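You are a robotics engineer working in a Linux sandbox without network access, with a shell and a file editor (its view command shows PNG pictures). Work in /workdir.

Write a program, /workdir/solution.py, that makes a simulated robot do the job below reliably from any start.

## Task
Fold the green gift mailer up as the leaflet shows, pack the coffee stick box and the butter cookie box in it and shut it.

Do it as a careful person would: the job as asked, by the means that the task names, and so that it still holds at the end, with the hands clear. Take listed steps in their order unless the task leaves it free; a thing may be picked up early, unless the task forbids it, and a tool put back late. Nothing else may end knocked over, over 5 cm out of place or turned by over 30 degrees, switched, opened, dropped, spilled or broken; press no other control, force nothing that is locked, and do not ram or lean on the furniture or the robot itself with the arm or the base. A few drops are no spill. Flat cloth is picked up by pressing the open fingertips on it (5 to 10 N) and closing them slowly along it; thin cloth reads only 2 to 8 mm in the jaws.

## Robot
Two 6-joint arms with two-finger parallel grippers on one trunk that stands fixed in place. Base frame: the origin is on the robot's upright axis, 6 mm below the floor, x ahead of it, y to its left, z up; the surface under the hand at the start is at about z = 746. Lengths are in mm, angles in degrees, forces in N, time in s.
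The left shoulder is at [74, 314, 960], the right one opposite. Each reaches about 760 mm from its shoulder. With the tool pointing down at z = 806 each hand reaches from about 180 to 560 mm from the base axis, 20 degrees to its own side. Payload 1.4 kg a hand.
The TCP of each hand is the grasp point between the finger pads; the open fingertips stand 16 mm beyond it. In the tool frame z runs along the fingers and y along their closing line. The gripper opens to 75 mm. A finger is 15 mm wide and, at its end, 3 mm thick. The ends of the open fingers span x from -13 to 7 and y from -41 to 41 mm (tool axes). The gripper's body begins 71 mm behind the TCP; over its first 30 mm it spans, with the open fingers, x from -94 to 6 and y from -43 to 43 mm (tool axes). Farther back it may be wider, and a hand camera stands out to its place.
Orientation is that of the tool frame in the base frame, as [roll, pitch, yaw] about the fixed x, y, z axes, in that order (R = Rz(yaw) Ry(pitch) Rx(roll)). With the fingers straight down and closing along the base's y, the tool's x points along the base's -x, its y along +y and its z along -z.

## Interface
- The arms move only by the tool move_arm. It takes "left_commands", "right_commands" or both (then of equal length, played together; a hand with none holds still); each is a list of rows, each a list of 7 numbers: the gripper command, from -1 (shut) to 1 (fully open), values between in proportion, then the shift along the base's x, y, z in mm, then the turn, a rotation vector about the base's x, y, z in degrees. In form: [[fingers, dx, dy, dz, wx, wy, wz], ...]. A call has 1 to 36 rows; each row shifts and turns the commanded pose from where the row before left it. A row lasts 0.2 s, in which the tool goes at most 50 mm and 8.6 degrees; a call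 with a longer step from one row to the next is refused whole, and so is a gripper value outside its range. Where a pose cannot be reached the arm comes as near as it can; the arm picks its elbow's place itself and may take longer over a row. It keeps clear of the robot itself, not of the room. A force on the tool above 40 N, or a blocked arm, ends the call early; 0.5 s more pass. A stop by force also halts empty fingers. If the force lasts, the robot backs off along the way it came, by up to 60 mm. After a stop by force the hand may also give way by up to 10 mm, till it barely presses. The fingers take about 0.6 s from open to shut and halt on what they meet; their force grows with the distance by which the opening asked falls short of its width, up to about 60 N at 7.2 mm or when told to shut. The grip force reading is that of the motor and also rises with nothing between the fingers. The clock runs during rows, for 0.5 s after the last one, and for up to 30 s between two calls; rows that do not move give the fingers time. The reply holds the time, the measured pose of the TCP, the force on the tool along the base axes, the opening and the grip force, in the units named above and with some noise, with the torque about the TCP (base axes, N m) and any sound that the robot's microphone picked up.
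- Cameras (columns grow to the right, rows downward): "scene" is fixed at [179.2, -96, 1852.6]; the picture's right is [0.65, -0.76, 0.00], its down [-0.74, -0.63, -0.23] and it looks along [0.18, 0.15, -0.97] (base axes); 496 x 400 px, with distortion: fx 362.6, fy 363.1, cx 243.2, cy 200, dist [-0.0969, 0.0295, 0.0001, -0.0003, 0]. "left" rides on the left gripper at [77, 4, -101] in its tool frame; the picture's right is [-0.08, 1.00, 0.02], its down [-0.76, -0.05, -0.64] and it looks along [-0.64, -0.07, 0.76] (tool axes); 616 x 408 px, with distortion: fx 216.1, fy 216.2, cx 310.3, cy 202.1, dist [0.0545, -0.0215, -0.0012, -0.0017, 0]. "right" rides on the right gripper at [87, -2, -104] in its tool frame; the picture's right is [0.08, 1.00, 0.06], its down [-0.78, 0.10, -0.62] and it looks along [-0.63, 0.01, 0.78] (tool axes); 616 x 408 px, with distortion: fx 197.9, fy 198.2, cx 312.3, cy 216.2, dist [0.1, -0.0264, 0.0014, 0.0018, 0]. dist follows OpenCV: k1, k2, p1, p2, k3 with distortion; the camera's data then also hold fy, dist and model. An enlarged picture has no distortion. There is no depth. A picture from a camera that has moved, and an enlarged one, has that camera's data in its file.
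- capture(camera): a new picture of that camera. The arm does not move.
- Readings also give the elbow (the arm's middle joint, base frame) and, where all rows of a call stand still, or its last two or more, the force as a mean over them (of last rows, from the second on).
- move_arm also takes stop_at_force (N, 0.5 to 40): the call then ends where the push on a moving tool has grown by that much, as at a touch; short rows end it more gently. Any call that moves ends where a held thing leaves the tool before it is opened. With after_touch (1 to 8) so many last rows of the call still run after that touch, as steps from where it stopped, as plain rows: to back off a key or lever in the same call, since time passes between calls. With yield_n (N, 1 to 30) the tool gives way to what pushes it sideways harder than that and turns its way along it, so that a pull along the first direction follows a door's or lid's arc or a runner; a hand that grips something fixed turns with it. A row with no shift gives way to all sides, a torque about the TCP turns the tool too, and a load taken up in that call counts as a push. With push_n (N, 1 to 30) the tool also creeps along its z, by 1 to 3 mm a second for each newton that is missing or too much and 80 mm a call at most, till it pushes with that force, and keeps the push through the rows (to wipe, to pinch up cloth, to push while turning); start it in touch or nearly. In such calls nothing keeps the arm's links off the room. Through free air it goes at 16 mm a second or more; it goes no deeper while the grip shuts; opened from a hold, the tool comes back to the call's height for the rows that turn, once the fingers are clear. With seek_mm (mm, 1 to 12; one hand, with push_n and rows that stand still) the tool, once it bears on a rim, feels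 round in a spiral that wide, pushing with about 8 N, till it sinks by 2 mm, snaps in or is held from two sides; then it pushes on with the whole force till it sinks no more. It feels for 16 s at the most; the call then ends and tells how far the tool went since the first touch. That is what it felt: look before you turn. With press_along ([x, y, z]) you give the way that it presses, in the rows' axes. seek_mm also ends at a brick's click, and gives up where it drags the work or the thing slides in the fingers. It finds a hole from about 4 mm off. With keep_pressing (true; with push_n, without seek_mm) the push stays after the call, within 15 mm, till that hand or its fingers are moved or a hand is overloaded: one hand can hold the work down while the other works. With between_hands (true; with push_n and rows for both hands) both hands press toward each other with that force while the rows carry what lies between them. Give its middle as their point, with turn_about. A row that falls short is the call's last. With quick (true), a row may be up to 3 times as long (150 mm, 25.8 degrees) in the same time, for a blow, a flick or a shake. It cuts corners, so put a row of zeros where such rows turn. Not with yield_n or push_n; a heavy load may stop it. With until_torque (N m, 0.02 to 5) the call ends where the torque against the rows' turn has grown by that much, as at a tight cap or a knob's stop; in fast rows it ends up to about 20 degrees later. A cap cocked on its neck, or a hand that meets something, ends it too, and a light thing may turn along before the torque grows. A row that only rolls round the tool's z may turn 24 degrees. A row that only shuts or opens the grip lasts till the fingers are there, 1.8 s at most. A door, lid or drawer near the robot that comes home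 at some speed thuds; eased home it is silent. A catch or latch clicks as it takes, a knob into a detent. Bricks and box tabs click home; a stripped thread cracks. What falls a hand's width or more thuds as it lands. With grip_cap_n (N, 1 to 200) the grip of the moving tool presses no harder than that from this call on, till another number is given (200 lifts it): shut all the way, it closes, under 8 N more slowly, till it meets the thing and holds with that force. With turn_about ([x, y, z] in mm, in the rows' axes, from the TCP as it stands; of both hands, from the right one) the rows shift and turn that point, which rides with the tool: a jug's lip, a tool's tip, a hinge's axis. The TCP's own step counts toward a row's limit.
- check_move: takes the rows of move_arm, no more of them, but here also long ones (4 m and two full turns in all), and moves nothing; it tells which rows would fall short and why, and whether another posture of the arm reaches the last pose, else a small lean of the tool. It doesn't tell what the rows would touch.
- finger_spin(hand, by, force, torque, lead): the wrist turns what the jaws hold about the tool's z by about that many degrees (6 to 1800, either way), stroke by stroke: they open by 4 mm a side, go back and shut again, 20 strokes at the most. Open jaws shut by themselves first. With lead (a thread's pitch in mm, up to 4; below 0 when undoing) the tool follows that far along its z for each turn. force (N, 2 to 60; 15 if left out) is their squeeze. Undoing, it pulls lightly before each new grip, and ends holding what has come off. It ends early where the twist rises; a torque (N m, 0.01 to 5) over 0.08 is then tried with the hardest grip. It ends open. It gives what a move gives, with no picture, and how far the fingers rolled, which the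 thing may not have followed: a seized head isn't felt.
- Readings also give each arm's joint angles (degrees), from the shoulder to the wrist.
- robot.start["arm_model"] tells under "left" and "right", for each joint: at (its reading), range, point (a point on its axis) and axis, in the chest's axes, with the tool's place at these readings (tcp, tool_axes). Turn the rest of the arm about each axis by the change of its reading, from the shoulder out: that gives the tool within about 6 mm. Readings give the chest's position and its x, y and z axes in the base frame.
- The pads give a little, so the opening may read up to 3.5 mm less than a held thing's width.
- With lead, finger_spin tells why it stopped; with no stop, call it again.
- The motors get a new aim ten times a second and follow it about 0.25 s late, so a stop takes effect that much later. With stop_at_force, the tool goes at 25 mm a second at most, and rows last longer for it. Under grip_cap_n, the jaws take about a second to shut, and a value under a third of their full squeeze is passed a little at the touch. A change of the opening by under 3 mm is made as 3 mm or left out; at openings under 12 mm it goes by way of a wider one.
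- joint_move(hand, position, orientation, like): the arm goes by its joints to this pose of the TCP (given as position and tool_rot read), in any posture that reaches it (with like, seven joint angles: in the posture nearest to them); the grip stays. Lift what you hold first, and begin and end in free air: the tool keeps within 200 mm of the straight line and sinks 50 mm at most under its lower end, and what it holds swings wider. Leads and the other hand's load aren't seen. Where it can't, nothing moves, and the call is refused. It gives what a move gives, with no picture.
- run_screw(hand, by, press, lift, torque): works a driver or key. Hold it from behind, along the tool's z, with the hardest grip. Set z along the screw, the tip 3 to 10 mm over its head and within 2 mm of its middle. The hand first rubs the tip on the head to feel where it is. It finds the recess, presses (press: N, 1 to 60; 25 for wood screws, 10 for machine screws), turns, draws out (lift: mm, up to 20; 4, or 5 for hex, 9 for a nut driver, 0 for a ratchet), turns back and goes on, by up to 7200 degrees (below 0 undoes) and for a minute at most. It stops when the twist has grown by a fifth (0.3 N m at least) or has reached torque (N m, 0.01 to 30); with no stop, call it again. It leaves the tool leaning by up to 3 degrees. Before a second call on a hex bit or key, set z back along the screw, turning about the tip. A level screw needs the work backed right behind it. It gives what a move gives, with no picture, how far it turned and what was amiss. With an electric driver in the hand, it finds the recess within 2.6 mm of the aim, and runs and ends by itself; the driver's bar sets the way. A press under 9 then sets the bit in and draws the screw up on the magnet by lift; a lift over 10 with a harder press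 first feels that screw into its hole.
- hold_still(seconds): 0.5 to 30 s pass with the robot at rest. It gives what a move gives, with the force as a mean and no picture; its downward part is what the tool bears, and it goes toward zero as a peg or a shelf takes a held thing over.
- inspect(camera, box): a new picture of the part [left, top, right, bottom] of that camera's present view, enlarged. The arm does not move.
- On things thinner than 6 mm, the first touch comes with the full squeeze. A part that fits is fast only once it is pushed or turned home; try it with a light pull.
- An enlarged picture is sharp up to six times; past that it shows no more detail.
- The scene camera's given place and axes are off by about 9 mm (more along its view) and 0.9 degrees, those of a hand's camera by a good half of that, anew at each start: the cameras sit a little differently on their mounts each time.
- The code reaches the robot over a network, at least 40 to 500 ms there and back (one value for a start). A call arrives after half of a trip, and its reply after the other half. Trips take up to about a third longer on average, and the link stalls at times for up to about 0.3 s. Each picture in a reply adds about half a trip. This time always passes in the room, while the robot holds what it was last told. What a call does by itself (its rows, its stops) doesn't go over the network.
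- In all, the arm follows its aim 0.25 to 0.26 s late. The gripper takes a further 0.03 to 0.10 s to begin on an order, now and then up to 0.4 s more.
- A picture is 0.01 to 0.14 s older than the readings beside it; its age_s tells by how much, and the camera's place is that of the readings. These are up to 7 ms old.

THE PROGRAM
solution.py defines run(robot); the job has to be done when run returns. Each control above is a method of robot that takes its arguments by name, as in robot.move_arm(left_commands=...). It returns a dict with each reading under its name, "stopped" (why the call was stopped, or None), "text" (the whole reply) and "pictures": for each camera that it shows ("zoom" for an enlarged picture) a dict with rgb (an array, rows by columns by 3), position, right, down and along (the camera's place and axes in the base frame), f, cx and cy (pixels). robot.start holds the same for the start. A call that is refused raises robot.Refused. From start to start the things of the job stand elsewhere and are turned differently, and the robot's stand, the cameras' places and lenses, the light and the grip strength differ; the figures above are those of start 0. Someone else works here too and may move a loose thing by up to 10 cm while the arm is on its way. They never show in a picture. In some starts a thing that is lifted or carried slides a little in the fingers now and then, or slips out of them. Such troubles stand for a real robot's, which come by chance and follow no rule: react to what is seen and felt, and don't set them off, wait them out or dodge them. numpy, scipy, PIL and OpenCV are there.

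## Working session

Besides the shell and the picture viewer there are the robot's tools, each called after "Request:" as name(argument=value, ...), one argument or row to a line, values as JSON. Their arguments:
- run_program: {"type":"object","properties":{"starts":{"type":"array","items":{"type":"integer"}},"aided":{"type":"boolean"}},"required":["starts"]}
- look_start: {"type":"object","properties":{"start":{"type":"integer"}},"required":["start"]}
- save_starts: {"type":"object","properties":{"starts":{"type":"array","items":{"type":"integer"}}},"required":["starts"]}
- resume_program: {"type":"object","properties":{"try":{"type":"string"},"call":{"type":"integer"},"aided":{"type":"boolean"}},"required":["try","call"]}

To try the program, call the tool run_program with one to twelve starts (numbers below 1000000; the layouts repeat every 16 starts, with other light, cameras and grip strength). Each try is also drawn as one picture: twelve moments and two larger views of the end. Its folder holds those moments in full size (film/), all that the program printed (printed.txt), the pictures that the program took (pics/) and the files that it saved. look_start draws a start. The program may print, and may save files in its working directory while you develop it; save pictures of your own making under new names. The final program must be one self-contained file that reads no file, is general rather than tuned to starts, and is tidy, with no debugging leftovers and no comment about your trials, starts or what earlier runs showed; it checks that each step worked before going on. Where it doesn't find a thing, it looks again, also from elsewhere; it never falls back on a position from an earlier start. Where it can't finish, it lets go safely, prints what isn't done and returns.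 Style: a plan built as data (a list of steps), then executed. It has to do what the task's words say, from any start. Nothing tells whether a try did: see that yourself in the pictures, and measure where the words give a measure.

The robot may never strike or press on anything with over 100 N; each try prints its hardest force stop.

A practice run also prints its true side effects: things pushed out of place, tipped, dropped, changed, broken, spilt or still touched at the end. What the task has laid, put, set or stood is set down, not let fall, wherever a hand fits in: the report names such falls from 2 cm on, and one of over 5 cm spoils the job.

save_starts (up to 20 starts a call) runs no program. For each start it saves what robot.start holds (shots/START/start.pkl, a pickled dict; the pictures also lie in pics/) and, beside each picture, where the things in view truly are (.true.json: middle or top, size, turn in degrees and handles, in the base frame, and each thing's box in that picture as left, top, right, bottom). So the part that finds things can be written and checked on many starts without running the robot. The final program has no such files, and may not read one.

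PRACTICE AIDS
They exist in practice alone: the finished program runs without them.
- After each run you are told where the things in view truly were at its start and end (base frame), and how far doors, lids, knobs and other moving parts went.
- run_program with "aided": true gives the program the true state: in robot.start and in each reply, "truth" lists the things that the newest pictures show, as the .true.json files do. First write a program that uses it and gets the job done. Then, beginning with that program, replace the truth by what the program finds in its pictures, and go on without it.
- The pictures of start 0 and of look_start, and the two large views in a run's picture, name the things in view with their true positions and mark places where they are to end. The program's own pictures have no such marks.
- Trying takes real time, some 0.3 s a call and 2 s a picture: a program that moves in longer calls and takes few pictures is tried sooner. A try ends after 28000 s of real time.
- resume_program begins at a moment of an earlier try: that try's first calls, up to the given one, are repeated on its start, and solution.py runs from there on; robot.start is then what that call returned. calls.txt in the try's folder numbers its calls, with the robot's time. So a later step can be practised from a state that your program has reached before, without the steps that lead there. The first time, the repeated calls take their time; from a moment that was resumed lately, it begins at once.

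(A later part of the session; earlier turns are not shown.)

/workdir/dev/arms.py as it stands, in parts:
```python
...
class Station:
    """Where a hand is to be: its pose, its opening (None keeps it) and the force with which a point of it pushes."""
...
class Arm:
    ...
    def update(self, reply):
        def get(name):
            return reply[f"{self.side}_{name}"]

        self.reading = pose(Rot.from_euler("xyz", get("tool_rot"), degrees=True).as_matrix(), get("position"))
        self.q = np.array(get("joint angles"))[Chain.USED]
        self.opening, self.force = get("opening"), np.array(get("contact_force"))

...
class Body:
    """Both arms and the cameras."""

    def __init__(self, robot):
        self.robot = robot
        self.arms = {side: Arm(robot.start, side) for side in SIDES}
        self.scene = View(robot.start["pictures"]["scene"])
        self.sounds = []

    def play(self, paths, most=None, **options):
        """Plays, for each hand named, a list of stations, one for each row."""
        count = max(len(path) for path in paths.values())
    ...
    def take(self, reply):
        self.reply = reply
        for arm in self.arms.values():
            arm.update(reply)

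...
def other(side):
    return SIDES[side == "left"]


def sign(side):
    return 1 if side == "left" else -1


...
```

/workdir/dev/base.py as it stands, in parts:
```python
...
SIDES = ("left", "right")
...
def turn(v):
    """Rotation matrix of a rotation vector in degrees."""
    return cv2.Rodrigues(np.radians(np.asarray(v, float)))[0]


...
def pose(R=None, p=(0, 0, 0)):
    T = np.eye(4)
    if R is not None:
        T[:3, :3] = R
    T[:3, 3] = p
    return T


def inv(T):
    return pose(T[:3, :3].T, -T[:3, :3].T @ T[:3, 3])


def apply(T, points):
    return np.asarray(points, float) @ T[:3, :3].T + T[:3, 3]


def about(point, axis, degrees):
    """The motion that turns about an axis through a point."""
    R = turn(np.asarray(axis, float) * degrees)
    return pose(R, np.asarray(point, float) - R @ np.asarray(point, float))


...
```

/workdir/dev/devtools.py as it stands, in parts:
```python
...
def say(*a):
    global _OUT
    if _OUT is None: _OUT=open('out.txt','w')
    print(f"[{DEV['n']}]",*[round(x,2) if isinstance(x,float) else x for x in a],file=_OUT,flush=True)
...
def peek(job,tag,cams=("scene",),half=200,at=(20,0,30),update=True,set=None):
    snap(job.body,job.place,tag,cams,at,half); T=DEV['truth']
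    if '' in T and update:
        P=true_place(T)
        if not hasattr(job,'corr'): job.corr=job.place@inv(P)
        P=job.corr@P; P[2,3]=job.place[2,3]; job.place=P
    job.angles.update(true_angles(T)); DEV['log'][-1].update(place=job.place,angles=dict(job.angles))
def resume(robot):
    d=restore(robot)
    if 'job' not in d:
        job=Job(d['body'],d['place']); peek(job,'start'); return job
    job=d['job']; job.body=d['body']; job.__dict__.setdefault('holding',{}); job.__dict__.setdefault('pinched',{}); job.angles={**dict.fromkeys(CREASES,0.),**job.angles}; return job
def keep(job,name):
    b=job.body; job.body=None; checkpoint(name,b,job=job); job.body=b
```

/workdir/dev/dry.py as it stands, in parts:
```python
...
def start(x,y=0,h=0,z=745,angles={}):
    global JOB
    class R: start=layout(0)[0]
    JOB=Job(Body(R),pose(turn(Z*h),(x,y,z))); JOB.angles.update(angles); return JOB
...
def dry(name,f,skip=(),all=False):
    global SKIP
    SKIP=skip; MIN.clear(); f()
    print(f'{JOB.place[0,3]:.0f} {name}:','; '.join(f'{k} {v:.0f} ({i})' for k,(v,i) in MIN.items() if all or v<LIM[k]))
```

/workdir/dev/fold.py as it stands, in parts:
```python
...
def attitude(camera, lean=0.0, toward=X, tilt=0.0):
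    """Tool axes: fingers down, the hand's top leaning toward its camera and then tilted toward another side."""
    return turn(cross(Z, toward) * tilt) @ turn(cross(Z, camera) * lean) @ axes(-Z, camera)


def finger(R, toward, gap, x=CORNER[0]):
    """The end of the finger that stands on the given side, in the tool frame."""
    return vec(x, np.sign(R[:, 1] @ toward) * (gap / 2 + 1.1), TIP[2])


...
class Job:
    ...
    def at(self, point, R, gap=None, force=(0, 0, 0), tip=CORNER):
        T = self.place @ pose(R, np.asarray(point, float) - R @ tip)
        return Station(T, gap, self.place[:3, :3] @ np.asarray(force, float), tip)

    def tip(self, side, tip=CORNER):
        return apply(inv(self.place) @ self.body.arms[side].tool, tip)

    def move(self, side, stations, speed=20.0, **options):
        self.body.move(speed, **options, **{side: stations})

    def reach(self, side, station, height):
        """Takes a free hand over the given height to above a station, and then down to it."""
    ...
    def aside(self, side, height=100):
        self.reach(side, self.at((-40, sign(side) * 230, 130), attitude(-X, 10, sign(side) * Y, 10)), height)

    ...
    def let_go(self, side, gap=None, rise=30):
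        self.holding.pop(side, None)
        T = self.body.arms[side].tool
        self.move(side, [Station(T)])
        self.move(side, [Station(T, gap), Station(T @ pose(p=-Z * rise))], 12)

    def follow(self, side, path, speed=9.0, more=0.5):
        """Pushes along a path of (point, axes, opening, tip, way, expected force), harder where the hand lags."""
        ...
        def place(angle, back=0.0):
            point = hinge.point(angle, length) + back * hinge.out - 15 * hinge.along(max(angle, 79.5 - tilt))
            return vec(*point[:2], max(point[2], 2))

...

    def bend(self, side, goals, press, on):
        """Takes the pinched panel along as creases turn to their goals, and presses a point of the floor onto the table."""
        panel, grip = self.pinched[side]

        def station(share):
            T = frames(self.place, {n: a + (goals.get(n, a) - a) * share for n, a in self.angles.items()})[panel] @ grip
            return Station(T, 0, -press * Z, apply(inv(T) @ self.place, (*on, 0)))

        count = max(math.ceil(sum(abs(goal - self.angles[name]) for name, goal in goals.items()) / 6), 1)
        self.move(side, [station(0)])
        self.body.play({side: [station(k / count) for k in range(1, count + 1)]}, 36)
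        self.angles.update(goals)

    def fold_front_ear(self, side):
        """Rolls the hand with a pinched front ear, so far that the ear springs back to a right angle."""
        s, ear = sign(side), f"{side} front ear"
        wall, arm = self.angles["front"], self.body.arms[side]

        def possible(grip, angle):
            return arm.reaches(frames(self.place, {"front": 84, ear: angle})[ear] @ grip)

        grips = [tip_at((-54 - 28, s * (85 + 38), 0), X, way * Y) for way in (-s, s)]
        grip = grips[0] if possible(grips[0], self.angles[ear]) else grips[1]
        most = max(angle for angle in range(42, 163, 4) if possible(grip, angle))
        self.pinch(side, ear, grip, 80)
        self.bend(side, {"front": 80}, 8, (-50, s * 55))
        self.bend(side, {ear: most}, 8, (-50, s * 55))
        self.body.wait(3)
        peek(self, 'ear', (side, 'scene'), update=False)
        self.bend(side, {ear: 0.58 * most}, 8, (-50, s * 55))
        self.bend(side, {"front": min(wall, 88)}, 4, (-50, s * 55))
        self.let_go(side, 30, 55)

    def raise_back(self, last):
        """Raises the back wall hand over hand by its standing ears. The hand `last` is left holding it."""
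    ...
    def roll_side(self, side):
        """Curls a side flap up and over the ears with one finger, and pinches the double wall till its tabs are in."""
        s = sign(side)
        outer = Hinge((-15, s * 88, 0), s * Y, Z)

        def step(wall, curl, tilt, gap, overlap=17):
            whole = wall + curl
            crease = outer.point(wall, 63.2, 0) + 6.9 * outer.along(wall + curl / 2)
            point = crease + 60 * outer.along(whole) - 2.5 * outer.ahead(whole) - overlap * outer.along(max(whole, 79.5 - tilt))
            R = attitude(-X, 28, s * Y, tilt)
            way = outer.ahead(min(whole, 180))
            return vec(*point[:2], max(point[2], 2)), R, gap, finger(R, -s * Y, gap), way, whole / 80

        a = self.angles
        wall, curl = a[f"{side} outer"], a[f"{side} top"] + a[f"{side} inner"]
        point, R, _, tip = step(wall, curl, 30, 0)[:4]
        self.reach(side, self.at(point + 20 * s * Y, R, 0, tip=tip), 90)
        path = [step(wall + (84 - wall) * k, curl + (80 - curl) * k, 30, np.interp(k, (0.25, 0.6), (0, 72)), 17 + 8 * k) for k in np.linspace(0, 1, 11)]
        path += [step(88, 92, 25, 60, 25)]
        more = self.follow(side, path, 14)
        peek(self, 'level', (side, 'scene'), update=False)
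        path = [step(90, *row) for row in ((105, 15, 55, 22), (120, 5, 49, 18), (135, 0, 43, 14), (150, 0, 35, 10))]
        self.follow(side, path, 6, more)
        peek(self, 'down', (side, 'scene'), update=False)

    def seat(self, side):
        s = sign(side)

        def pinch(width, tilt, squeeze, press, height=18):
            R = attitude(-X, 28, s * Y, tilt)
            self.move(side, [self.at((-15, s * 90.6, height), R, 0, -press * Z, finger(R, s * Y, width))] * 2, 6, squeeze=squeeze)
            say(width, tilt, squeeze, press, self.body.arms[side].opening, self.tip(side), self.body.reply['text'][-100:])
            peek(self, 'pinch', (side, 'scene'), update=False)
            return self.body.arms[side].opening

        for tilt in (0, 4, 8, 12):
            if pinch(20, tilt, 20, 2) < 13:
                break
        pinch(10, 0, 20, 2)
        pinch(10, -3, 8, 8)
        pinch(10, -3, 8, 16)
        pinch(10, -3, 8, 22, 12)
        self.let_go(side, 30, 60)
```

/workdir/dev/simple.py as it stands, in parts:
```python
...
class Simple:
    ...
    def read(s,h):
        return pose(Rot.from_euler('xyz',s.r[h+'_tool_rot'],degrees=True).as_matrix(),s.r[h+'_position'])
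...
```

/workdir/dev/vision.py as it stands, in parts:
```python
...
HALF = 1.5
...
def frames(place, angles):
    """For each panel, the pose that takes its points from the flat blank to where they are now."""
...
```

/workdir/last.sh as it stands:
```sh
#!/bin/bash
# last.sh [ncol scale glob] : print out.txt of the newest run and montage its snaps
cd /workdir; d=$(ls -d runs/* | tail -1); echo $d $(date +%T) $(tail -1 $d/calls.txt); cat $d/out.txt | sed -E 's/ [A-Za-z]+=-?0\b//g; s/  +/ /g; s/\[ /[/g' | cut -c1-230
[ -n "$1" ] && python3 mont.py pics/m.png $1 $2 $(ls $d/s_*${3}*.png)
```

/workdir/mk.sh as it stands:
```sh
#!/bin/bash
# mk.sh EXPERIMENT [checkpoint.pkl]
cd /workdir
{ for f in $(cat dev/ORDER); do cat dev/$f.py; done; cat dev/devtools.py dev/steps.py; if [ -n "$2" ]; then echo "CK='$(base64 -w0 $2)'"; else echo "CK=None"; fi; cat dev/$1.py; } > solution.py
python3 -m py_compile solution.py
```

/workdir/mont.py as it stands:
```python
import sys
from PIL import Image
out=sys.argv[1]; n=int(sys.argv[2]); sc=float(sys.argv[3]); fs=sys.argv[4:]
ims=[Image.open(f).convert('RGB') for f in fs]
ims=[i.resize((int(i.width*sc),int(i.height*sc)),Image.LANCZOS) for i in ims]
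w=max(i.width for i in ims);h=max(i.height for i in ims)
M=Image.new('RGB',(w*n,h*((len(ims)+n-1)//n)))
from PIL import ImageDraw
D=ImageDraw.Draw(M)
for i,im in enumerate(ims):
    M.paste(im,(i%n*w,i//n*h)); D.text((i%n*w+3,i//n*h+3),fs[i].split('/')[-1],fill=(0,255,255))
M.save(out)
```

View /workdir/pics/m.png

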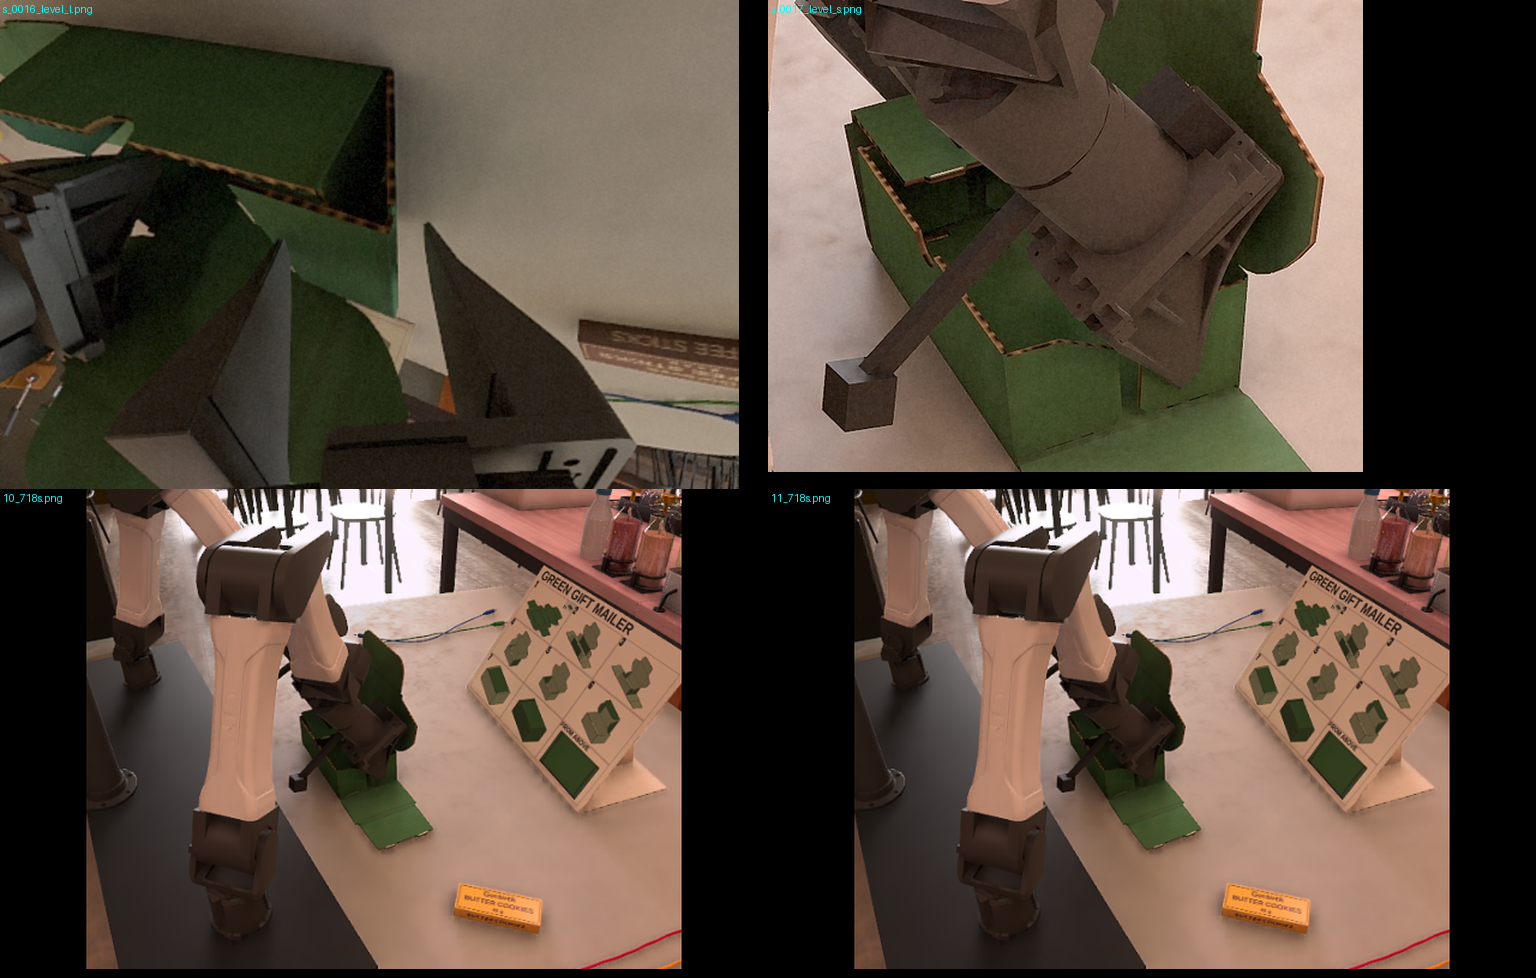

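```bash
cd /workdir && python3 - <<'E'
s=open('dev/fold.py').read()
i=s.index("        path = [step(wall + (84"); j=s.index("    def seat")
s=s[:i]+'''        path = [step(wall + (80 - wall) * k, curl + (75 - curl) * k, 30 + 10 * k, np.interp(k, (0.25, 0.6), (0, 74)), 17 + 5 * min(3 * k, 1)) for k in np.linspace(0, 1, 9)]
        path += [step(85, 80, 40, 66, 21), step(90, 80, 35, 51, 20)]
        more = self.follow(side, path, 14)
        peek(self, 'level', (side, 'scene'), update=False)
        path = [step(90, *row) for row in ((92, 25, 50, 19), (105, 15, 49, 18), (120, 5, 46, 17), (135, 0, 40, 16), (150, 0, 32, 15))]
        self.follow(side, path, 6, more)
        peek(self, 'down', (side, 'scene'), update=False)

'''+s[j:]
open('dev/fold.py','w').write(s)
E
./mk.sh e8 runs/034_start15/ck_held.pkl
```

```text
(no output)
```

Request:
resume_program(
  try="034_start15",
  call=621,
  aided=true,
)

```text
start 15: the program ran to its end; ended at 730 s after 43 calls; force stops 0; side effects: gift mailer right back ear is still touched; gift mailer left side is still touched; gift mailer left inner is still touched; gift mailer lid is still touched; picture: runs/038_start15/film.png
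truly, at the start (base frame, mm): green gift mailer middle [372.0, 36.0, 750.0], turned -97.0 degrees; coffee stick box middle [484.0, 309.0, 758.0], turned -63.0 degrees; green gift mailer inside top [376.0, 35.0, 752.0], turned -97.0 degrees; butter cookie box middle [377.0, -385.0, 758.0], turned -45.0 degrees; green gift mailer right wall top middle [353.0, -118.0, 750.0], turned to 0.0 degrees (shut 90.0, open 0.0); green gift mailer right outer wall middle [357.0, -83.0, 750.0], turned to -0.0 degrees (shut 90.0, open 0.0); green gift mailer right front ear middle [275.0, -62.0, 750.0], turned to -0.0 degrees (shut 90.0, open 0.0); green gift mailer right inner wall middle [349.0, -152.0, 750.0], turned to 0.0 degrees (shut 90.0, open 0.0); green gift mailer right back ear middle [442.0, -83.0, 750.0], turned to 0.0 degrees (shut 90.0, open 0.0); green gift mailer front wall middle [287.0, 46.0, 750.0], turned to 0.0 degrees (shut 90.0, open 0.0); green gift mailer back wall middle [457.0, 25.0, 750.0], turned to -0.0 degrees (shut 90.0, open 0.0); green gift mailer right lid wing middle [528.0, -84.0, 750.0], turned to 0.0 degrees (shut 90.0, open 0.0); green gift mailer left front ear middle [302.0, 154.0, 750.0], turned to -0.0 degrees (shut 90.0, open 0.0); green gift mailer lid middle [540.0, 15.0, 750.0], turned to -0.0 degrees (shut 90.0, open 0.0); green gift mailer left outer wall middle [386.0, 155.0, 750.0], turned to -0.0 degrees (shut 90.0, open 0.0); green gift mailer left inner wall middle [395.0, 223.0, 750.0], turned to 0.0 degrees (shut 90.0, open 0.0)
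truly, at the end (base frame, mm): green gift mailer middle [345.0, 11.0, 750.0], turned -92.0 degrees; coffee stick box middle [484.0, 309.0, 758.0], turned -63.0 degrees; green gift mailer inside top [349.0, 11.0, 752.0], turned -92.0 degrees; butter cookie box middle [377.0, -385.0, 758.0], turned -45.0 degrees; green gift mailer right back ear middle [373.0, -76.0, 782.0], turned to 89.2 degrees (shut 90.0, open 0.0); green gift mailer left front ear middle [316.0, 97.0, 782.0], turned to 89.8 degrees (shut 90.0, open 0.0); green gift mailer left inner wall middle [348.0, 92.0, 784.0], turned to 107.9 degrees (shut 90.0, open 0.0); green gift mailer left outer wall middle [348.0, 99.0, 782.0], turned to 90.3 degrees (shut 90.0, open 0.0); green gift mailer left wall top middle [348.0, 95.0, 814.0], turned to 72.2 degrees (shut 90.0, open 0.0); green gift mailer right outer wall middle [340.0, -109.0, 751.0], turned to 0.6 degrees (shut 90.0, open 0.0); green gift mailer right front ear middle [310.0, -73.0, 782.0], turned to 88.6 degrees (shut 90.0, open 0.0); green gift mailer right wall top middle [339.0, -144.0, 751.0], turned to 0.1 degrees (shut 90.0, open 0.0); green gift mailer front wall middle [289.0, 13.0, 781.0], turned to 86.9 degrees (shut 90.0, open 0.0); green gift mailer back wall middle [400.0, 9.0, 782.0], turned to 87.1 degrees (shut 90.0, open 0.0); green gift mailer right lid wing middle [403.0, -92.0, 866.0], turned to -1.3 degrees (shut 90.0, open 0.0); green gift mailer right inner wall middle [338.0, -178.0, 752.0], turned to 1.3 degrees (shut 90.0, open 0.0)
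truly, parts that move: green gift mailer right wall top turns from 90 (shut) to 0 (open) degrees: 0 at the start, 0 to 0.1 on the way, 0.1 at the end; green gift mailer right outer wall turns from 90 (shut) to 0 (open) degrees: -0 at the start, -0 to 0.7 on the way, 0.6 at the end; green gift mailer right front ear turns from 90 (shut) to 0 (open) degrees: -0 at the start, -0 to 88.6 on the way, 88.6 at the end; green gift mailer right inner wall turns from 90 (shut) to 0 (open) degrees: 0 at the start, 0 to 1.3 on the way, 1.3 at the end; green gift mailer right back ear turns from 90 (shut) to 0 (open) degrees: 0 at the start, 0 to 89.3 on the way, 89.2 at the end; green gift mailer front wall turns from 90 (shut) to 0 (open) degrees: 0 at the start, 0 to 87.5 on the way, 86.9 at the end; green gift mailer back wall turns from 90 (shut) to 0 (open) degrees: -0 at the start, -0 to 87.1 on the way, 87.1 at the end; green gift mailer right lid wing turns from 90 (shut) to 0 (open) degrees: 0 at the start, -1.3 to 0 on the way, -1.3 at the end
```

```bash
cd /workdir && ./last.sh | tail -n +6 | sed 's/ \[28.*//'
```

```text
[10] fol [-15. 145.8 84.4] [1. -1.5 0.2] 2.23 [1. 3. -0.4] 53.3
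[11] fol [-15. 124.7 92.8] [1. -2.1 1.5] 2.17 [0.9 0.6 -0.9] 74.1
[12] fol [-15. 102.9 95.9] [-0.4 -1.2 -0.5] 1.94 [-0.4 1.7 0.6] 74.1
[13] fol [-15. 81.7 93.7] [-1.1 -0.1 -0.3] 1.67 [-0.7 1.8 2.9] 74.1
[14] fol [-15. 62.4 86.7] [-0.6 3.1 -2.2] 1.76 [-0.7 2.9 3.2] 74.1
[15] fol [-15. 52.5 81.1] [-0.1 4.8 -3.7] 1.7 [0.2 2.9 2.7] 66.0
[16] fol [-15. 44.6 77.9] [1.3 2.9 -3. ] 1.28 [-0.4 2.4 -1.3] 51.0
[18] SNAP level [345.0, 11.0, 750.0] -92.0 0 back=87 Lfe=90 Lbe=91 Louter=90 Ltop=41 Linner=45 Rfe=89 Rbe=89 Router=1 Rwing=-1
[19] fol [-15. 42. 69.1] [2.1 1.2 -0.8] 0.98 [-0.1 1.3 0.4] 51.0
[20] fol [-15. 41.3 58.9] [2.6 -0.4 2.6] 1.02 [-1.1 1.5 2. ] 48.1
[21] fol [-15. 43.5 47.3] [2.4 -1. 0.9] 1.66 [-0.3 1.2 2.5] 45.0
[22] fol [-15. 48.7 36.5] [1.5 -1.8 0.7] 2.05 [-0.2 0.6 2.5] 38.2
[23] fol [-15. 56.7 27.3] [1.7 -2.6 0.4] 2.4 [0.6 -0.1 2. ] 32.0
[25] SNAP down [345.0, 11.0, 750.0] -92.0 0 front=88 back=87 Lfe=90 Lbe=91 Louter=90 Ltop=99 Linner=50 Rfe=89 Rbe=89 Router=1 Rwing=-1
[25] CHECKPOINT down call 25 time 718.6 real 64
[27] 20 0 20 2 23.4 [-13.4 75.4 22.5] position: [-0.2, 0.1, 960.1]
chest axes: [[1.0, 0.0, 0.0002], [0.0, 1.0, 0.0], [-0.0002, 0.0, 1.0]]
[29] SNAP pinch [345.0, 11.0, 750.0] -92.0 0 front=88 back=87 Lfe=90 Lbe=90 Louter=90 Ltop=96 Linner=64 Rfe=89 Rbe=89 Router=1 Rwing=-1
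[30] 20 4 20 2 20.8 [-13.1 76.6 22.3] position: [-0.2, 0.1, 960.1]
chest axes: [[1.0, 0.0, 0.0002], [0.0, 1.0, 0.0], [-0.0002, 0.0, 1.0]]
[32] SNAP pinch [345.0, 11.0, 750.0] -92.0 0 front=88 back=87 Lfe=89 Lbe=89 Louter=89 Ltop=91 Linner=72 Rfe=89 Rbe=89 Router=1 Rwing=-1
[33] 20 8 20 2 18.7 [-13.2 77.6 22.3] position: [-0.2, 0.1, 960.1]
chest axes: [[1.0, 0.0, 0.0002], [0.0, 1.0, 0.0], [-0.0002, 0.0, 1.0]]
[35] SNAP pinch [345.0, 11.0, 750.0] -92.0 0 front=88 back=87 Lfe=89 Lbe=89 Louter=89 Ltop=84 Linner=83 Rfe=89 Rbe=89 Router=1 Rwing=-1
[36] 20 12 20 2 16.9 [-13.3 78.5 22.4] position: [-0.2, 0.1, 960.1]
chest axes: [[1.0, 0.0, 0.0002], [0.0, 1.0, 0.0], [-0.0002, 0.0, 1.0]]
[38] SNAP pinch [345.0, 11.0, 750.0] -92.0 0 front=88 back=87 Lfe=89 Lbe=89 Louter=89 Ltop=78 Linner=92 Rfe=89 Rbe=89 Router=1 Rwing=-1
[40] 10 0 20 2 14.3 [-13.1 79.8 21.1] position: [-0.2, 0.1, 960.1]
chest axes: [[1.0, 0.0, 0.0002], [0.0, 1.0, 0.0], [-0.0002, 0.0, 1.0]]
[42] SNAP pinch [345.0, 11.0, 750.0] -92.0 0 front=88 back=87 Lfe=90 Lbe=90 Louter=90 Ltop=72 Linner=101 Rfe=89 Rbe=89 Router=1 Rwing=-1
[43] NOTE None {'left hand out of reach, approached as far as the arm can': "row 1 (row 1: the arm would meet the robot's body; short by 7.0 mm and 2.0 degrees)"}
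[43] Traceback (most recent call last):
 File "solution.py", line 1074, in run
 try: main(Spy(robot))
 ~~~~^^^^^^^^^^^^
 File "solution.py", line 1149, in main
 job.roll_side('left'); keep(job,'down'); job.seat('left'); peek(job,'rolled',('scene','left')); keep(job,'rolled')
 ~~~~~~~~^^^^^^^^
 File "solution.py", line 1005, in seat
 pinch(10, -3, 8, 8)
 ~~~~~^^^^^^^^^^^^^^
 File "solution.py", line 996, in pinch
 self.move(side, [self.at((-15, s * 90.6, height), R, 0, -press * Z, finger(R, s * Y, width))] * 2, 6, squeeze=squeeze)
 ~~~~~~~~~^^^^^^^^^^^^^^^^^^^^^^^^^^^^^^^^^^^^^^^^^^^^^^^^^^^^^^^^^^^^^^^^^^^^^^^^^^^^^^^^^^^^^^^^^^^^^^^^^^^^^^^^^^^^^
 File "solution.py", line 825, in move
 self.body.move(speed, **options, **{side: stations})
 ~~~~~~~~~~~~~~^^^^^^^^^^^^^^^^^^^^^^^^^^^^^^^^^^^^^^
 File "solution.py", line 542, in move
 self.play({side: path[1:] for side, path in paths.items()}, **({"grip_cap_n": squeeze} if squeeze else {}))
 ~~~~~~~~~^^^^^^^^^^^^^^^^^^^^^^^^^^^^^^^^^^^^^^^^^^^^^^^^^^^^^^^^^^^^^^^^^^^^^^^^^^^^^^^^^^^^^^^^^^^^^^^^^^
 File "solution.py", line 523, in play
 raise Trouble(f"a move ended early: {reply['stopped'] or short[0]}")
<run_path>.Trouble: a move ended early: left hand out of reach, approached as far as the arm can

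[43] END real 96
```

```bash
cd /workdir && python3 - <<'E'
s=open('dev/fold.py').read()
j=s.index("    def seat")
s=s[:j]+'''    def seat(self, side):
        s = sign(side)

        def pinch(width, tilt, squeeze, press, height=18, gap=0):
            R = attitude(-X, 21, s * Y, tilt)
            self.move(side, [self.at((-10, s * 90.6, height), R, gap, -press * Z, finger(R, s * Y, width))] * 2, 6, squeeze=squeeze)
            say(width, tilt, squeeze, press, self.body.arms[side].opening, self.tip(side), self.body.reply[side + '_gripper_force'])
            peek(self, 'pinch', (side, 'scene'), update=False)
            return self.body.arms[side].opening

        for tilt in (4, 8, 10, 10, 10, 10, 10):
            if pinch(20, tilt, 60, 2) < 13:
                break
        pinch(10, 0, 60, 2)
        pinch(10, 0, 15, 8)
        pinch(10, 0, 15, 16)
        pinch(10, 0, 15, 24, 12)
        pinch(10, 0, 8, 24, 12)
        self.let_go(side, 30, 60)
'''
open('dev/fold.py','w').write(s)
E
cat > dev/e8.py <<'E'
def main(robot):
    job=resume(robot)
    job.seat('left'); peek(job,'rolled',('scene','left')); keep(job,'rolled')
E
./mk.sh e8 runs/038_start15/ck_down.pkl
```

```text
(no output)
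```

Request:
resume_program(
  try="038_start15",
  call=646,
  aided=true,
)

```text
start 15: the program ran to its end; ended at 727 s after 15 calls; force stops 0; side effects: gift mailer right back ear is still touched; gift mailer left side is still touched; gift mailer left inner is still touched; gift mailer lid is still touched; picture: runs/039_start15/film.png
truly, at the start (base frame, mm): green gift mailer middle [372.0, 36.0, 750.0], turned -97.0 degrees; coffee stick box middle [484.0, 309.0, 758.0], turned -63.0 degrees; green gift mailer inside top [376.0, 35.0, 752.0], turned -97.0 degrees; butter cookie box middle [377.0, -385.0, 758.0], turned -45.0 degrees; green gift mailer right wall top middle [353.0, -118.0, 750.0], turned to 0.0 degrees (shut 90.0, open 0.0); green gift mailer right outer wall middle [357.0, -83.0, 750.0], turned to -0.0 degrees (shut 90.0, open 0.0); green gift mailer right front ear middle [275.0, -62.0, 750.0], turned to -0.0 degrees (shut 90.0, open 0.0); green gift mailer right inner wall middle [349.0, -152.0, 750.0], turned to 0.0 degrees (shut 90.0, open 0.0); green gift mailer right back ear middle [442.0, -83.0, 750.0], turned to 0.0 degrees (shut 90.0, open 0.0); green gift mailer front wall middle [287.0, 46.0, 750.0], turned to 0.0 degrees (shut 90.0, open 0.0); green gift mailer back wall middle [457.0, 25.0, 750.0], turned to -0.0 degrees (shut 90.0, open 0.0); green gift mailer right lid wing middle [528.0, -84.0, 750.0], turned to 0.0 degrees (shut 90.0, open 0.0); green gift mailer left front ear middle [302.0, 154.0, 750.0], turned to -0.0 degrees (shut 90.0, open 0.0); green gift mailer lid middle [540.0, 15.0, 750.0], turned to -0.0 degrees (shut 90.0, open 0.0); green gift mailer left outer wall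 middle [386.0, 155.0, 750.0], turned to -0.0 degrees (shut 90.0, open 0.0); green gift mailer left inner wall middle [395.0, 223.0, 750.0], turned to 0.0 degrees (shut 90.0, open 0.0)
truly, at the end (base frame, mm): green gift mailer middle [345.0, 10.0, 750.0], turned -93.0 degrees; coffee stick box middle [484.0, 309.0, 758.0], turned -63.0 degrees; green gift mailer inside top [349.0, 10.0, 752.0], turned -93.0 degrees; butter cookie box middle [377.0, -385.0, 758.0], turned -45.0 degrees; green gift mailer right back ear middle [373.0, -76.0, 782.0], turned to 88.9 degrees (shut 90.0, open 0.0); green gift mailer left inner wall middle [349.0, 92.0, 783.0], turned to 99.7 degrees (shut 90.0, open 0.0); green gift mailer left front ear middle [318.0, 97.0, 781.0], turned to 89.5 degrees (shut 90.0, open 0.0); green gift mailer left outer wall middle [349.0, 99.0, 782.0], turned to 89.7 degrees (shut 90.0, open 0.0); green gift mailer left wall top middle [349.0, 96.0, 814.0], turned to 80.7 degrees (shut 90.0, open 0.0); green gift mailer right outer wall middle [340.0, -109.0, 751.0], turned to 0.6 degrees (shut 90.0, open 0.0); green gift mailer right front ear middle [310.0, -74.0, 781.0], turned to 88.6 degrees (shut 90.0, open 0.0); green gift mailer right wall top middle [338.0, -144.0, 751.0], turned to 0.1 degrees (shut 90.0, open 0.0); green gift mailer back wall middle [401.0, 8.0, 782.0], turned to 87.2 degrees (shut 90.0, open 0.0); green gift mailer front wall middle [290.0, 13.0, 781.0], turned to 87.7 degrees (shut 90.0, open 0.0); green gift mailer right lid wing middle [403.0, -92.0, 866.0], turned to -1.3 degrees (shut 90.0, open 0.0); green gift mailer right inner wall middle [337.0, -178.0, 752.0], turned to 1.3 degrees (shut 90.0, open 0.0)
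truly, parts that move: green gift mailer right wall top turns from 90 (shut) to 0 (open) degrees: 0 at the start, 0 to 0.1 on the way, 0.1 at the end; green gift mailer right outer wall turns from 90 (shut) to 0 (open) degrees: -0 at the start, -0 to 0.7 on the way, 0.6 at the end; green gift mailer right front ear turns from 90 (shut) to 0 (open) degrees: -0 at the start, -0 to 88.6 on the way, 88.6 at the end; green gift mailer right inner wall turns from 90 (shut) to 0 (open) degrees: 0 at the start, 0 to 1.3 on the way, 1.3 at the end; green gift mailer right back ear turns from 90 (shut) to 0 (open) degrees: 0 at the start, 0 to 89.4 on the way, 88.9 at the end; green gift mailer front wall turns from 90 (shut) to 0 (open) degrees: 0 at the start, 0 to 87.7 on the way, 87.7 at the end; green gift mailer back wall turns from 90 (shut) to 0 (open) degrees: -0 at the start, -0 to 87.2 on the way, 87.2 at the end; green gift mailer right lid wing turns from 90 (shut) to 0 (open) degrees: 0 at the start, -1.3 to 0 on the way, -1.3 at the end
```

```bash
cd /workdir && ./last.sh | sed 's/ Rfe.*//' | grep -v '^ '
```

```text
runs/039_start15 16:16:30 661 727.4 s move_arm
[2] 20 4 60 2 8.8 [-12.8 81.2 26.5] 56.5
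[4] SNAP pinch [345.0, 10.0, 750.0] -92.0 0 front=88 back=87 Lfe=90 Lbe=90 Louter=90 Ltop=71 Linner=110
[5] 10 0 60 2 8.6 [-11.8 82.6 26.3] 55.9
[7] SNAP pinch [345.0, 10.0, 750.0] -93.0 0 front=88 back=87 Lfe=90 Lbe=90 Louter=90 Ltop=72 Linner=108
[8] 10 0 15 8 9.1 [-12.8 82.4 25.6] 18.9
[10] SNAP pinch [345.0, 10.0, 750.0] -93.0 0 front=88 back=87 Lfe=90 Lbe=90 Louter=90 Ltop=72 Linner=108
[11] NOTE None {'heard': 'click, click'}
[12] 10 0 15 16 9.1 [-14.1 82.5 22.3] 16.8
[14] SNAP pinch [345.0, 10.0, 750.0] -93.0 0 front=88 back=87 Lfe=90 Lbe=90 Louter=90 Ltop=81 Linner=100
[15] NOTE None {'left hand out of reach, approached as far as the arm can': "row 1 (row 1: the arm would meet the robot's body; short by 14.0 mm and 2.0 degrees)"}
[15] Traceback (most recent call last):
<run_path>.Trouble: a move ended early: left hand out of reach, approached as far as the arm can

[15] END real 78
```

```bash
cd /workdir
python3 - <<'E'
s=open('dev/fold.py').read()
i=s.index("    def bend("); j=s.index("    def fold_front_ear")
s=s[:i]+'''    def pinching(self, side, angles, press=0.0, on=(0, 0)):
        """The station of a pinching hand for these angles, as it presses a point of the floor onto the table."""
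        panel, grip = self.pinched[side]
        T = frames(self.place, angles)[panel] @ grip
        return Station(T, 0, -press * Z, apply(inv(T) @ self.place, (*on, 0)))

    def bend(self, side, goals, press, on):
        """Takes the pinched panel along as creases turn to their goals."""
        count = max(math.ceil(sum(abs(goal - self.angles[name]) for name, goal in goals.items()) / 6), 1)
        path = [self.pinching(side, {n: a + (goals.get(n, a) - a) * k / count for n, a in self.angles.items()}, press, on)
                for k in range(count + 1)]
        self.move(side, path[:1])
        self.body.play({side: path[1:]}, 36)
        self.angles.update(goals)

'''+s[j:]
i=s.index("        a = self.angles\n        wall, curl")
s=s[:i]+'''        holder, on = other(side), (20, -s * 50)
        rocked = about(apply(self.place, (0, -s * 89.5, -HALF)), self.place[:3, 0], s * 6.5) @ self.pinching(holder, self.angles).T
        self.move(holder, [self.pinching(holder, self.angles), Station(rocked)], 10)
        point, R, _, tip = step(7, 8, 40, 0)[:4]
        self.reach(side, self.at(point + 25 * s * Y, R, 0, tip=tip), 90)
        more = self.follow(side, [step(7, 8, 40, 0)])
        peek(self, 'rocked', (side, 'scene'), update=False)
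        self.move(holder, [self.pinching(holder, self.angles), self.pinching(holder, self.angles, 10, on)], 10)
        path = [step(7 + 73 * k, 8 + 67 * k, 40, np.interp(k, (0.3, 0.6), (0, 74)), 17 + 5 * min(3 * k, 1))
                for k in np.linspace(0.1, 1, 8)]
        path += [step(*row) for row in ((85, 80, 40, 66, 21), (90, 80, 35, 51, 20), (90, 92, 25, 50, 19), (90, 105, 15, 49, 18),
                                        (90, 120, 5, 46, 17), (90, 135, 0, 40, 16), (90, 150, 0, 32, 15))]
        self.follow(side, path, 12, more)
        peek(self, 'down', (side, 'scene'), update=False)

    def seat(self, side):
        """Squeezes the double wall, and lets the fingers slide down it till they have drawn its tabs into their slots."""
        s, arm = sign(side), self.body.arms[side]

        def pinch(width, tilt, squeeze, press):
            R = attitude(-X, 21, s * Y, tilt)
            self.move(side, [self.at((-10, s * 90.6, 18), R, 0, -press * Z, finger(R, s * Y, width))] * 2, 6, squeeze=squeeze)
            say(width, tilt, squeeze, press, arm.opening, self.tip(side))

        self.body.clicks = 0
        for tilt in (4, 8, 10, 10):
            pinch(20, tilt, 60, 2)
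            if arm.opening < 11:
                break
        for squeeze, press in ((60, 2), (15, 8), (15, 16), (11, 18), (20, 20)):
            if self.body.clicks < 2:
                pinch(10, 0, squeeze, press)
        pinch(10, 0, 60, 4)
        self.angles.update({f"{side} {name}": 90.0 for name in ("outer", "top", "inner")})
        self.pinched[side] = ("floor", inv(self.place) @ arm.aim)
'''
s=s.replace("R = attitude(-X, 28, s * Y, tilt)\n            way","R = attitude(-X, 24, s * Y, tilt)\n            way")
open('dev/fold.py','w').write(s)
s=open('dev/arms.py').read()
s=s.replace("self.sounds = []","self.clicks = 0").replace("        self.reply = reply\n","        self.reply = reply\n        self.clicks += reply.get(\"heard\", \"\").count(\"click\")\n")
s=s.replace('''"""Both arms and the cameras."""\n''','''"""Both arms and the cameras."""\n    clicks = 0\n''')
open('dev/arms.py','w').write(s)
E
cat > dev/e8.py <<'E'
def main(robot):
    job=resume(robot)
    job.seat('left'); job.let_go('right',30,60); job.aside('right'); peek(job,'one',('scene','right')); keep(job,'one')
    job.roll_side('right'); job.seat('right');  peek(job,'two',('scene','right'))
    for side in SIDES: job.let_go(side,30,60); job.aside(side)
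    peek(job,'free',('scene','left','right')); keep(job,'tray')
E
cat > /tmp/d2.py <<'E'
exec(open('/workdir/dev/dry.py').read()); exec(open('/workdir/dev/steps.py').read())
for x in (346,380):
    j=start(x,16,-3,750,{'front':88,'left front ear':89,'right front ear':89,'left back ear':100,'right back ear':90})
    dry('back',lambda:j.raise_back('right'),['back'],1)
    dry('aside',lambda:(j.aside('left'),j.bend('right',{},12,(30,-50))),['right back ear'])
    dry('roll',lambda:j.roll_side('left'),['left outer','right back ear'],1)
    dry('seat',lambda:j.seat('left'),['left outer'],1)
    j.let_go('right',30,60); j.aside('right')
    dry('roll',lambda:j.roll_side('right'),['right outer','left outer'],1)
    dry('seat',lambda:j.seat('right'),['right outer'],1)
E
python3 /tmp/d2.py; ./mk.sh e8 runs/038_start15/ck_down.pkl
```

```text
346 back: joint 13 (l:reach/pinch j3); elbow 75 (r:reach/pinch); base 14 (r:bend/raise_back); table 39 (r:bend/raise_back fing); card 4 (r:bend/raise_back fing-right front ear); own 16 (r:reach/pinch fing-right back ear); hands 66 (l:reach/pinch); cmd 79 (l:reach/pinch)
346 aside: base 2 (r:bend); card 0 (r:bend fing-lid)
346 roll: joint 27 (l:push/follow j2); elbow 125 (l:push/follow); base 10 (r:roll_side); hands 72 (l:push/follow); cmd 94 (l:push/follow); table 27 (l:reach/roll_side fing); card 0 (r:roll_side fing-lid); own 311 (l:reach/roll_side fing-right back ear)
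346 seat: joint 46 (l:pinch/seat j2); elbow 124 (l:pinch/seat); base 3 (l:pinch/seat); hands 83 (l:pinch/seat); cmd 103 (l:pinch/seat); table 46 (l:pinch/seat fing); card 0 (l:pinch/seat fing-left front ear)
346 roll: joint 18 (r:push/follow j2); elbow 118 (r:push/follow); base 5 (r:reach/roll_side); hands 72 (r:push/follow); cmd 91 (r:push/follow); table 27 (r:reach/roll_side fing); card 0 (l:roll_side fing-left front ear); own 304 (r:reach/roll_side fing-left inner)
346 seat: joint 52 (r:pinch/seat j2); elbow 119 (r:pinch/seat); base -3 (r:pinch/seat); hands 82 (r:pinch/seat); cmd 101 (r:pinch/seat); table 46 (r:pinch/seat fing); card 0 (r:pinch/seat fing-right front ear)
380 back: joint 13 (l:reach/pinch j3); elbow 62 (r:reach/pinch); base 46 (r:bend/raise_back); table 39 (r:bend/raise_back fing); card 4 (r:bend/raise_back fing-right front ear); own 16 (r:reach/pinch fing-right back ear); hands 66 (l:reach/pinch); cmd 79 (l:reach/pinch)
380 aside: card 0 (r:bend fing-lid)
380 roll: joint 35 (l:push/follow j2); elbow 117 (l:reach/roll_side); base 41 (r:roll_side); hands 72 (l:push/follow); cmd 93 (l:push/follow); table 27 (l:reach/roll_side fing); card 0 (r:roll_side fing-lid); own 311 (l:reach/roll_side fing-right back ear)
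380 seat: joint 54 (l:pinch/seat j2); elbow 117 (l:pinch/seat); base 34 (l:pinch/seat); hands 83 (l:pinch/seat); cmd 103 (l:pinch/seat); table 46 (l:pinch/seat fing); card 0 (l:pinch/seat fing-left front ear)
380 roll: joint 26 (r:push/follow j2); elbow 112 (r:push/follow); base 39 (r:reach/roll_side); hands 72 (r:push/follow); cmd 91 (r:push/follow); table 27 (r:reach/roll_side fing); card 0 (l:roll_side fing-left front ear); own 304 (r:reach/roll_side fing-left inner)
380 seat: joint 58 (r:pinch/seat j2); elbow 113 (r:pinch/seat); base 29 (r:pinch/seat); hands 82 (r:pinch/seat); cmd 100 (r:pinch/seat); table 46 (r:pinch/seat fing); card 0 (r:pinch/seat fing-right front ear)
```

```bash
cd /workdir && cat > dev/e8.py <<'E'
def main(robot):
    job=resume(robot)
    job.seat('left'); job.let_go('right',30,60); job.aside('right'); peek(job,'one',('scene','right'),update=False)
    a=job.pinching('left',job.angles); job.place=pose(turn(Z*0),(380,0,job.place[2,3])); b=job.pinching('left',job.angles); up=pose(p=6*Z)
    job.move('left',[a,Station(up@a.T),Station(up@b.T),b,job.pinching('left',job.angles,8,(0,60))],8); peek(job,'moved',('scene','right'))
    job.pinched['left']=('floor',inv(job.place)@job.body.arms['left'].tool); keep(job,'one')
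    job.roll_side('right'); job.seat('right');  peek(job,'two',('scene','right'))
    for side in SIDES: job.let_go(side,30,60); job.aside(side)
    peek(job,'free',('scene','left','right')); keep(job,'tray')
E
./mk.sh e8 runs/038_start15/ck_down.pkl
```

```text
(no output)
```

Request:
resume_program(
  try="038_start15",
  call=646,
  aided=true,
)

```text
start 15: the program ran to its end; ended at 798 s after 87 calls; force stops 0; side effects: none; picture: runs/040_start15/film.png
truly, at the start (base frame, mm): green gift mailer middle [372.0, 36.0, 750.0], turned -97.0 degrees; coffee stick box middle [484.0, 309.0, 758.0], turned -63.0 degrees; green gift mailer inside top [376.0, 35.0, 752.0], turned -97.0 degrees; butter cookie box middle [377.0, -385.0, 758.0], turned -45.0 degrees; green gift mailer right wall top middle [353.0, -118.0, 750.0], turned to 0.0 degrees (shut 90.0, open 0.0); green gift mailer right outer wall middle [357.0, -83.0, 750.0], turned to -0.0 degrees (shut 90.0, open 0.0); green gift mailer right front ear middle [275.0, -62.0, 750.0], turned to -0.0 degrees (shut 90.0, open 0.0); green gift mailer right inner wall middle [349.0, -152.0, 750.0], turned to 0.0 degrees (shut 90.0, open 0.0); green gift mailer right back ear middle [442.0, -83.0, 750.0], turned to 0.0 degrees (shut 90.0, open 0.0); green gift mailer front wall middle [287.0, 46.0, 750.0], turned to 0.0 degrees (shut 90.0, open 0.0); green gift mailer back wall middle [457.0, 25.0, 750.0], turned to -0.0 degrees (shut 90.0, open 0.0); green gift mailer right lid wing middle [528.0, -84.0, 750.0], turned to 0.0 degrees (shut 90.0, open 0.0); green gift mailer left front ear middle [302.0, 154.0, 750.0], turned to -0.0 degrees (shut 90.0, open 0.0); green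 gift mailer lid middle [540.0, 15.0, 750.0], turned to -0.0 degrees (shut 90.0, open 0.0); green gift mailer left outer wall middle [386.0, 155.0, 750.0], turned to -0.0 degrees (shut 90.0, open 0.0); green gift mailer left inner wall middle [395.0, 223.0, 750.0], turned to 0.0 degrees (shut 90.0, open 0.0)
truly, at the end (base frame, mm): green gift mailer middle [382.0, -11.0, 750.0], turned -89.0 degrees; coffee stick box middle [484.0, 309.0, 758.0], turned -63.0 degrees; green gift mailer inside top [386.0, -11.0, 752.0], turned -89.0 degrees; butter cookie box middle [377.0, -385.0, 758.0], turned -45.0 degrees; green gift mailer left lid wing middle [437.0, 90.0, 866.0], turned to 0.4 degrees (shut 90.0, open 0.0); green gift mailer right lid wing middle [441.0, -110.0, 866.0], turned to -1.2 degrees (shut 90.0, open 0.0); green gift mailer left wall top middle [380.0, 74.0, 814.0], turned to 81.0 degrees (shut 90.0, open 0.0); green gift mailer right wall top middle [383.0, -96.0, 814.0], turned to 81.4 degrees (shut 90.0, open 0.0); green gift mailer left outer wall middle [380.0, 77.0, 782.0], turned to 89.6 degrees (shut 90.0, open 0.0); green gift mailer right front ear middle [353.0, -97.0, 781.0], turned to 89.5 degrees (shut 90.0, open 0.0); green gift mailer right outer wall middle [383.0, -100.0, 782.0], turned to 89.6 degrees (shut 90.0, open 0.0); green gift mailer left inner wall middle [380.0, 70.0, 783.0], turned to 98.2 degrees (shut 90.0, open 0.0); green gift mailer right inner wall middle [383.0, -93.0, 783.0], turned to 97.9 degrees (shut 90.0, open 0.0); green gift mailer left back ear middle [411.0, 74.0, 781.0], turned to 89.7 degrees (shut 90.0, open 0.0); green gift mailer right back ear middle [414.0, -96.0, 781.0], turned to 89.5 degrees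 (shut 90.0, open 0.0); green gift mailer lid middle [439.0, -10.0, 866.0], turned to -1.4 degrees (shut 90.0, open 0.0)
truly, parts that move: green gift mailer right wall top turns from 90 (shut) to 0 (open) degrees: 0 at the start, 0 to 99.1 on the way, 81.4 at the end; green gift mailer right outer wall turns from 90 (shut) to 0 (open) degrees: -0 at the start, -0.9 to 90.4 on the way, 89.6 at the end; green gift mailer right front ear turns from 90 (shut) to 0 (open) degrees: -0 at the start, -0 to 90.2 on the way, 89.5 at the end; green gift mailer right inner wall turns from 90 (shut) to 0 (open) degrees: 0 at the start, 0 to 108.3 on the way, 97.9 at the end; green gift mailer right back ear turns from 90 (shut) to 0 (open) degrees: 0 at the start, 0 to 91.3 on the way, 89.5 at the end; green gift mailer front wall turns from 90 (shut) to 0 (open) degrees: 0 at the start, 0 to 89.2 on the way, 89.2 at the end; green gift mailer back wall turns from 90 (shut) to 0 (open) degrees: -0 at the start, -0 to 89 on the way, 89 at the end; green gift mailer right lid wing turns from 90 (shut) to 0 (open) degrees: 0 at the start, -1.3 to 0 on the way, -1.2 at the end
```

```bash
cd /workdir && ./last.sh 4 0.6 | grep -v '^ '
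```

```text
runs/040_start15 16:23:13 733 797.8 s capture
[2] 20 4 60 2 9.1 [-13.2 81.3 26.8]
[3] 10 0 60 2 8.6 [-11.6 82.8 26.6]
[4] 10 0 15 8 8.8 [-12.6 82.6 25.7]
[5] NOTE None {'heard': 'click, click'}
[6] 10 0 15 16 9.1 [-13.7 82.6 22.1]
[8] 10 0 60 4 8.6 [-12. 83. 23.6]
[18] SNAP one [346.0, 11.0, 750.0] -93.0 0 front=88 back=86 lid=-1 Lfe=90 Lbe=90 Louter=90 Ltop=81 Linner=100 Rinner=1 Rwing=-1
[26] SNAP moved [381.0, -14.0, 750.0] -90.0 0 front=88 back=86 lid=-1 Lfe=90 Lbe=90 Louter=90 Ltop=81 Linner=100 Rfe=88 Rbe=89 Rinner=1
[26] CHECKPOINT one call 26 time 741.9 real 66
[34] fol [-15. -203. 11.3] [2. -5.8 -1.8] 0.69 [1.8 -5.1 -1.4] 0.0 [-6.9 87.4 27.1]
[36] SNAP rocked [382.0, -13.0, 759.0] -90.0 5 front=88 back=86 lid=-1 Lfe=90 Lbe=90 Louter=90 Ltop=81 Linner=100 Router=-1 Rinner=1
[39] fol [-15. -195.1 33.3] [2.6 -2.7 -0.1] 1.52 [1.4 -2.9 -2. ] 0.0 [-11. 86.9 24.7]
[41] fol [-15. -180.3 56.6] [2.9 0.9 3.1] 1.98 [-2.3 -2.7 -0.1] 0.0 [-10.9 87. 24.7]
[42] fol [-15. -163.8 73.1] [2.4 2.4 3.5] 1.78 [-0.1 -1.9 -1.2] 14.0 [-11. 86.9 24.7]
[43] fol [-15. -144.9 86.2] [1.9 0.6 1.5] 1.43 [0.7 -1.2 -1. ] 45.5 [-11. 86.9 24.7]
[44] fol [-15. -123.9 94.2] [1.1 0.9 2.1] 1.5 [0.9 -0.7 -0.6] 74.1 [-11. 87. 24.7]
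[45] fol [-15. -102.2 96.7] [0.2 1. -0.2] 1.6 [1.3 -2.6 1.6] 74.1 [-10.9 87. 24.7]
[46] fol [-15. -81.2 94.1] [-0.8 -1.1 0.6] 1.42 [-0.8 -1.8 2.2] 74.1 [-10.9 87.1 24.7]
[47] fol [-15. -62.4 86.7] [0.3 -6. -2.6] 2.19 [0.7 -4.2 1.1] 74.1 [-10.9 87.1 24.7]
[48] fol [-15. -52.5 81.1] [0.5 -6.5 -4.4] 2.36 [-1.5 -3.5 2.7] 66.0 [-11. 87.1 24.7]
[49] fol [-15. -44.6 77.9] [1.1 -3.9 -4. ] 1.77 [0.2 -0.7 -0.1] 50.7 [-11. 87.1 24.7]
[50] fol [-15. -42. 69.1] [1.9 -1.3 -0.8] 1.2 [-2.6 -2.8 0.3] 50.7 [-10.9 87.2 24.7]
[51] fol [-15. -41.3 58.9] [2.5 0.1 2.4] 1.2 [-3. -1.9 1.7] 50.7 [-11. 87.1 24.7]
[52] fol [-15. -43.5 47.3] [2.7 1.1 2.4] 1.91 [-2. -1.9 1.2] 47.6 [-11. 87.1 24.7]
[53] fol [-15. -48.7 36.5] [3.2 3.2 4.6] 2.69 [-1.5 -0.9 2.2] 39.8 [-11. 87.1 24.7]
[54] fol [-15. -56.7 27.3] [3.7 2.8 3.7] 4.1 [1. 0.3 3. ] 31.7 [-11.1 87.2 24.9]
[56] SNAP down [381.0, -11.0, 750.0] -89.0 0 front=88 back=87 Lfe=90 Lbe=90 Louter=90 Ltop=81 Linner=99 Rfe=90 Rbe=91 Router=90 Rtop=99 Rinner=45 Rwing=-1
[58] 20 4 60 2 15.6 [-11.7 -78.3 28.9]
[59] 20 8 60 2 12.7 [-11.8 -79.7 29.4]
[60] 20 10 60 2 12.2 [-11.9 -79.8 29.5]
[61] 20 10 60 2 12.2 [-11.9 -79.8 29.5]
[63] 10 0 60 2 8.6 [-11.6 -81.9 28.6]
[64] 10 0 15 8 9.1 [-12.7 -81.7 28.1]
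[65] NOTE None {'heard': 'click, click'}
[66] 10 0 15 16 9.1 [-12.6 -82.6 24.1]
[68] 10 0 60 4 8.6 [-11.3 -82.3 24.5]
[70] SNAP two [381.0, -11.0, 750.0] -89.0 0 front=88 Lfe=90 Louter=90 Ltop=81 Linner=99 Rfe=90 Rbe=90 Router=90 Rtop=81 Rinner=99 Rwing=-1
[87] SNAP free [382.0, -11.0, 750.0] -89.0 0 lid=-1 Lfe=90 Lbe=90 Louter=90 Ltop=81 Linner=98 Rfe=90 Rbe=90 Router=90 Rtop=81 Rinner=98 Rwing=-1
[87] CHECKPOINT tray call 87 time 797.5 real 202
[87] END real 202
```

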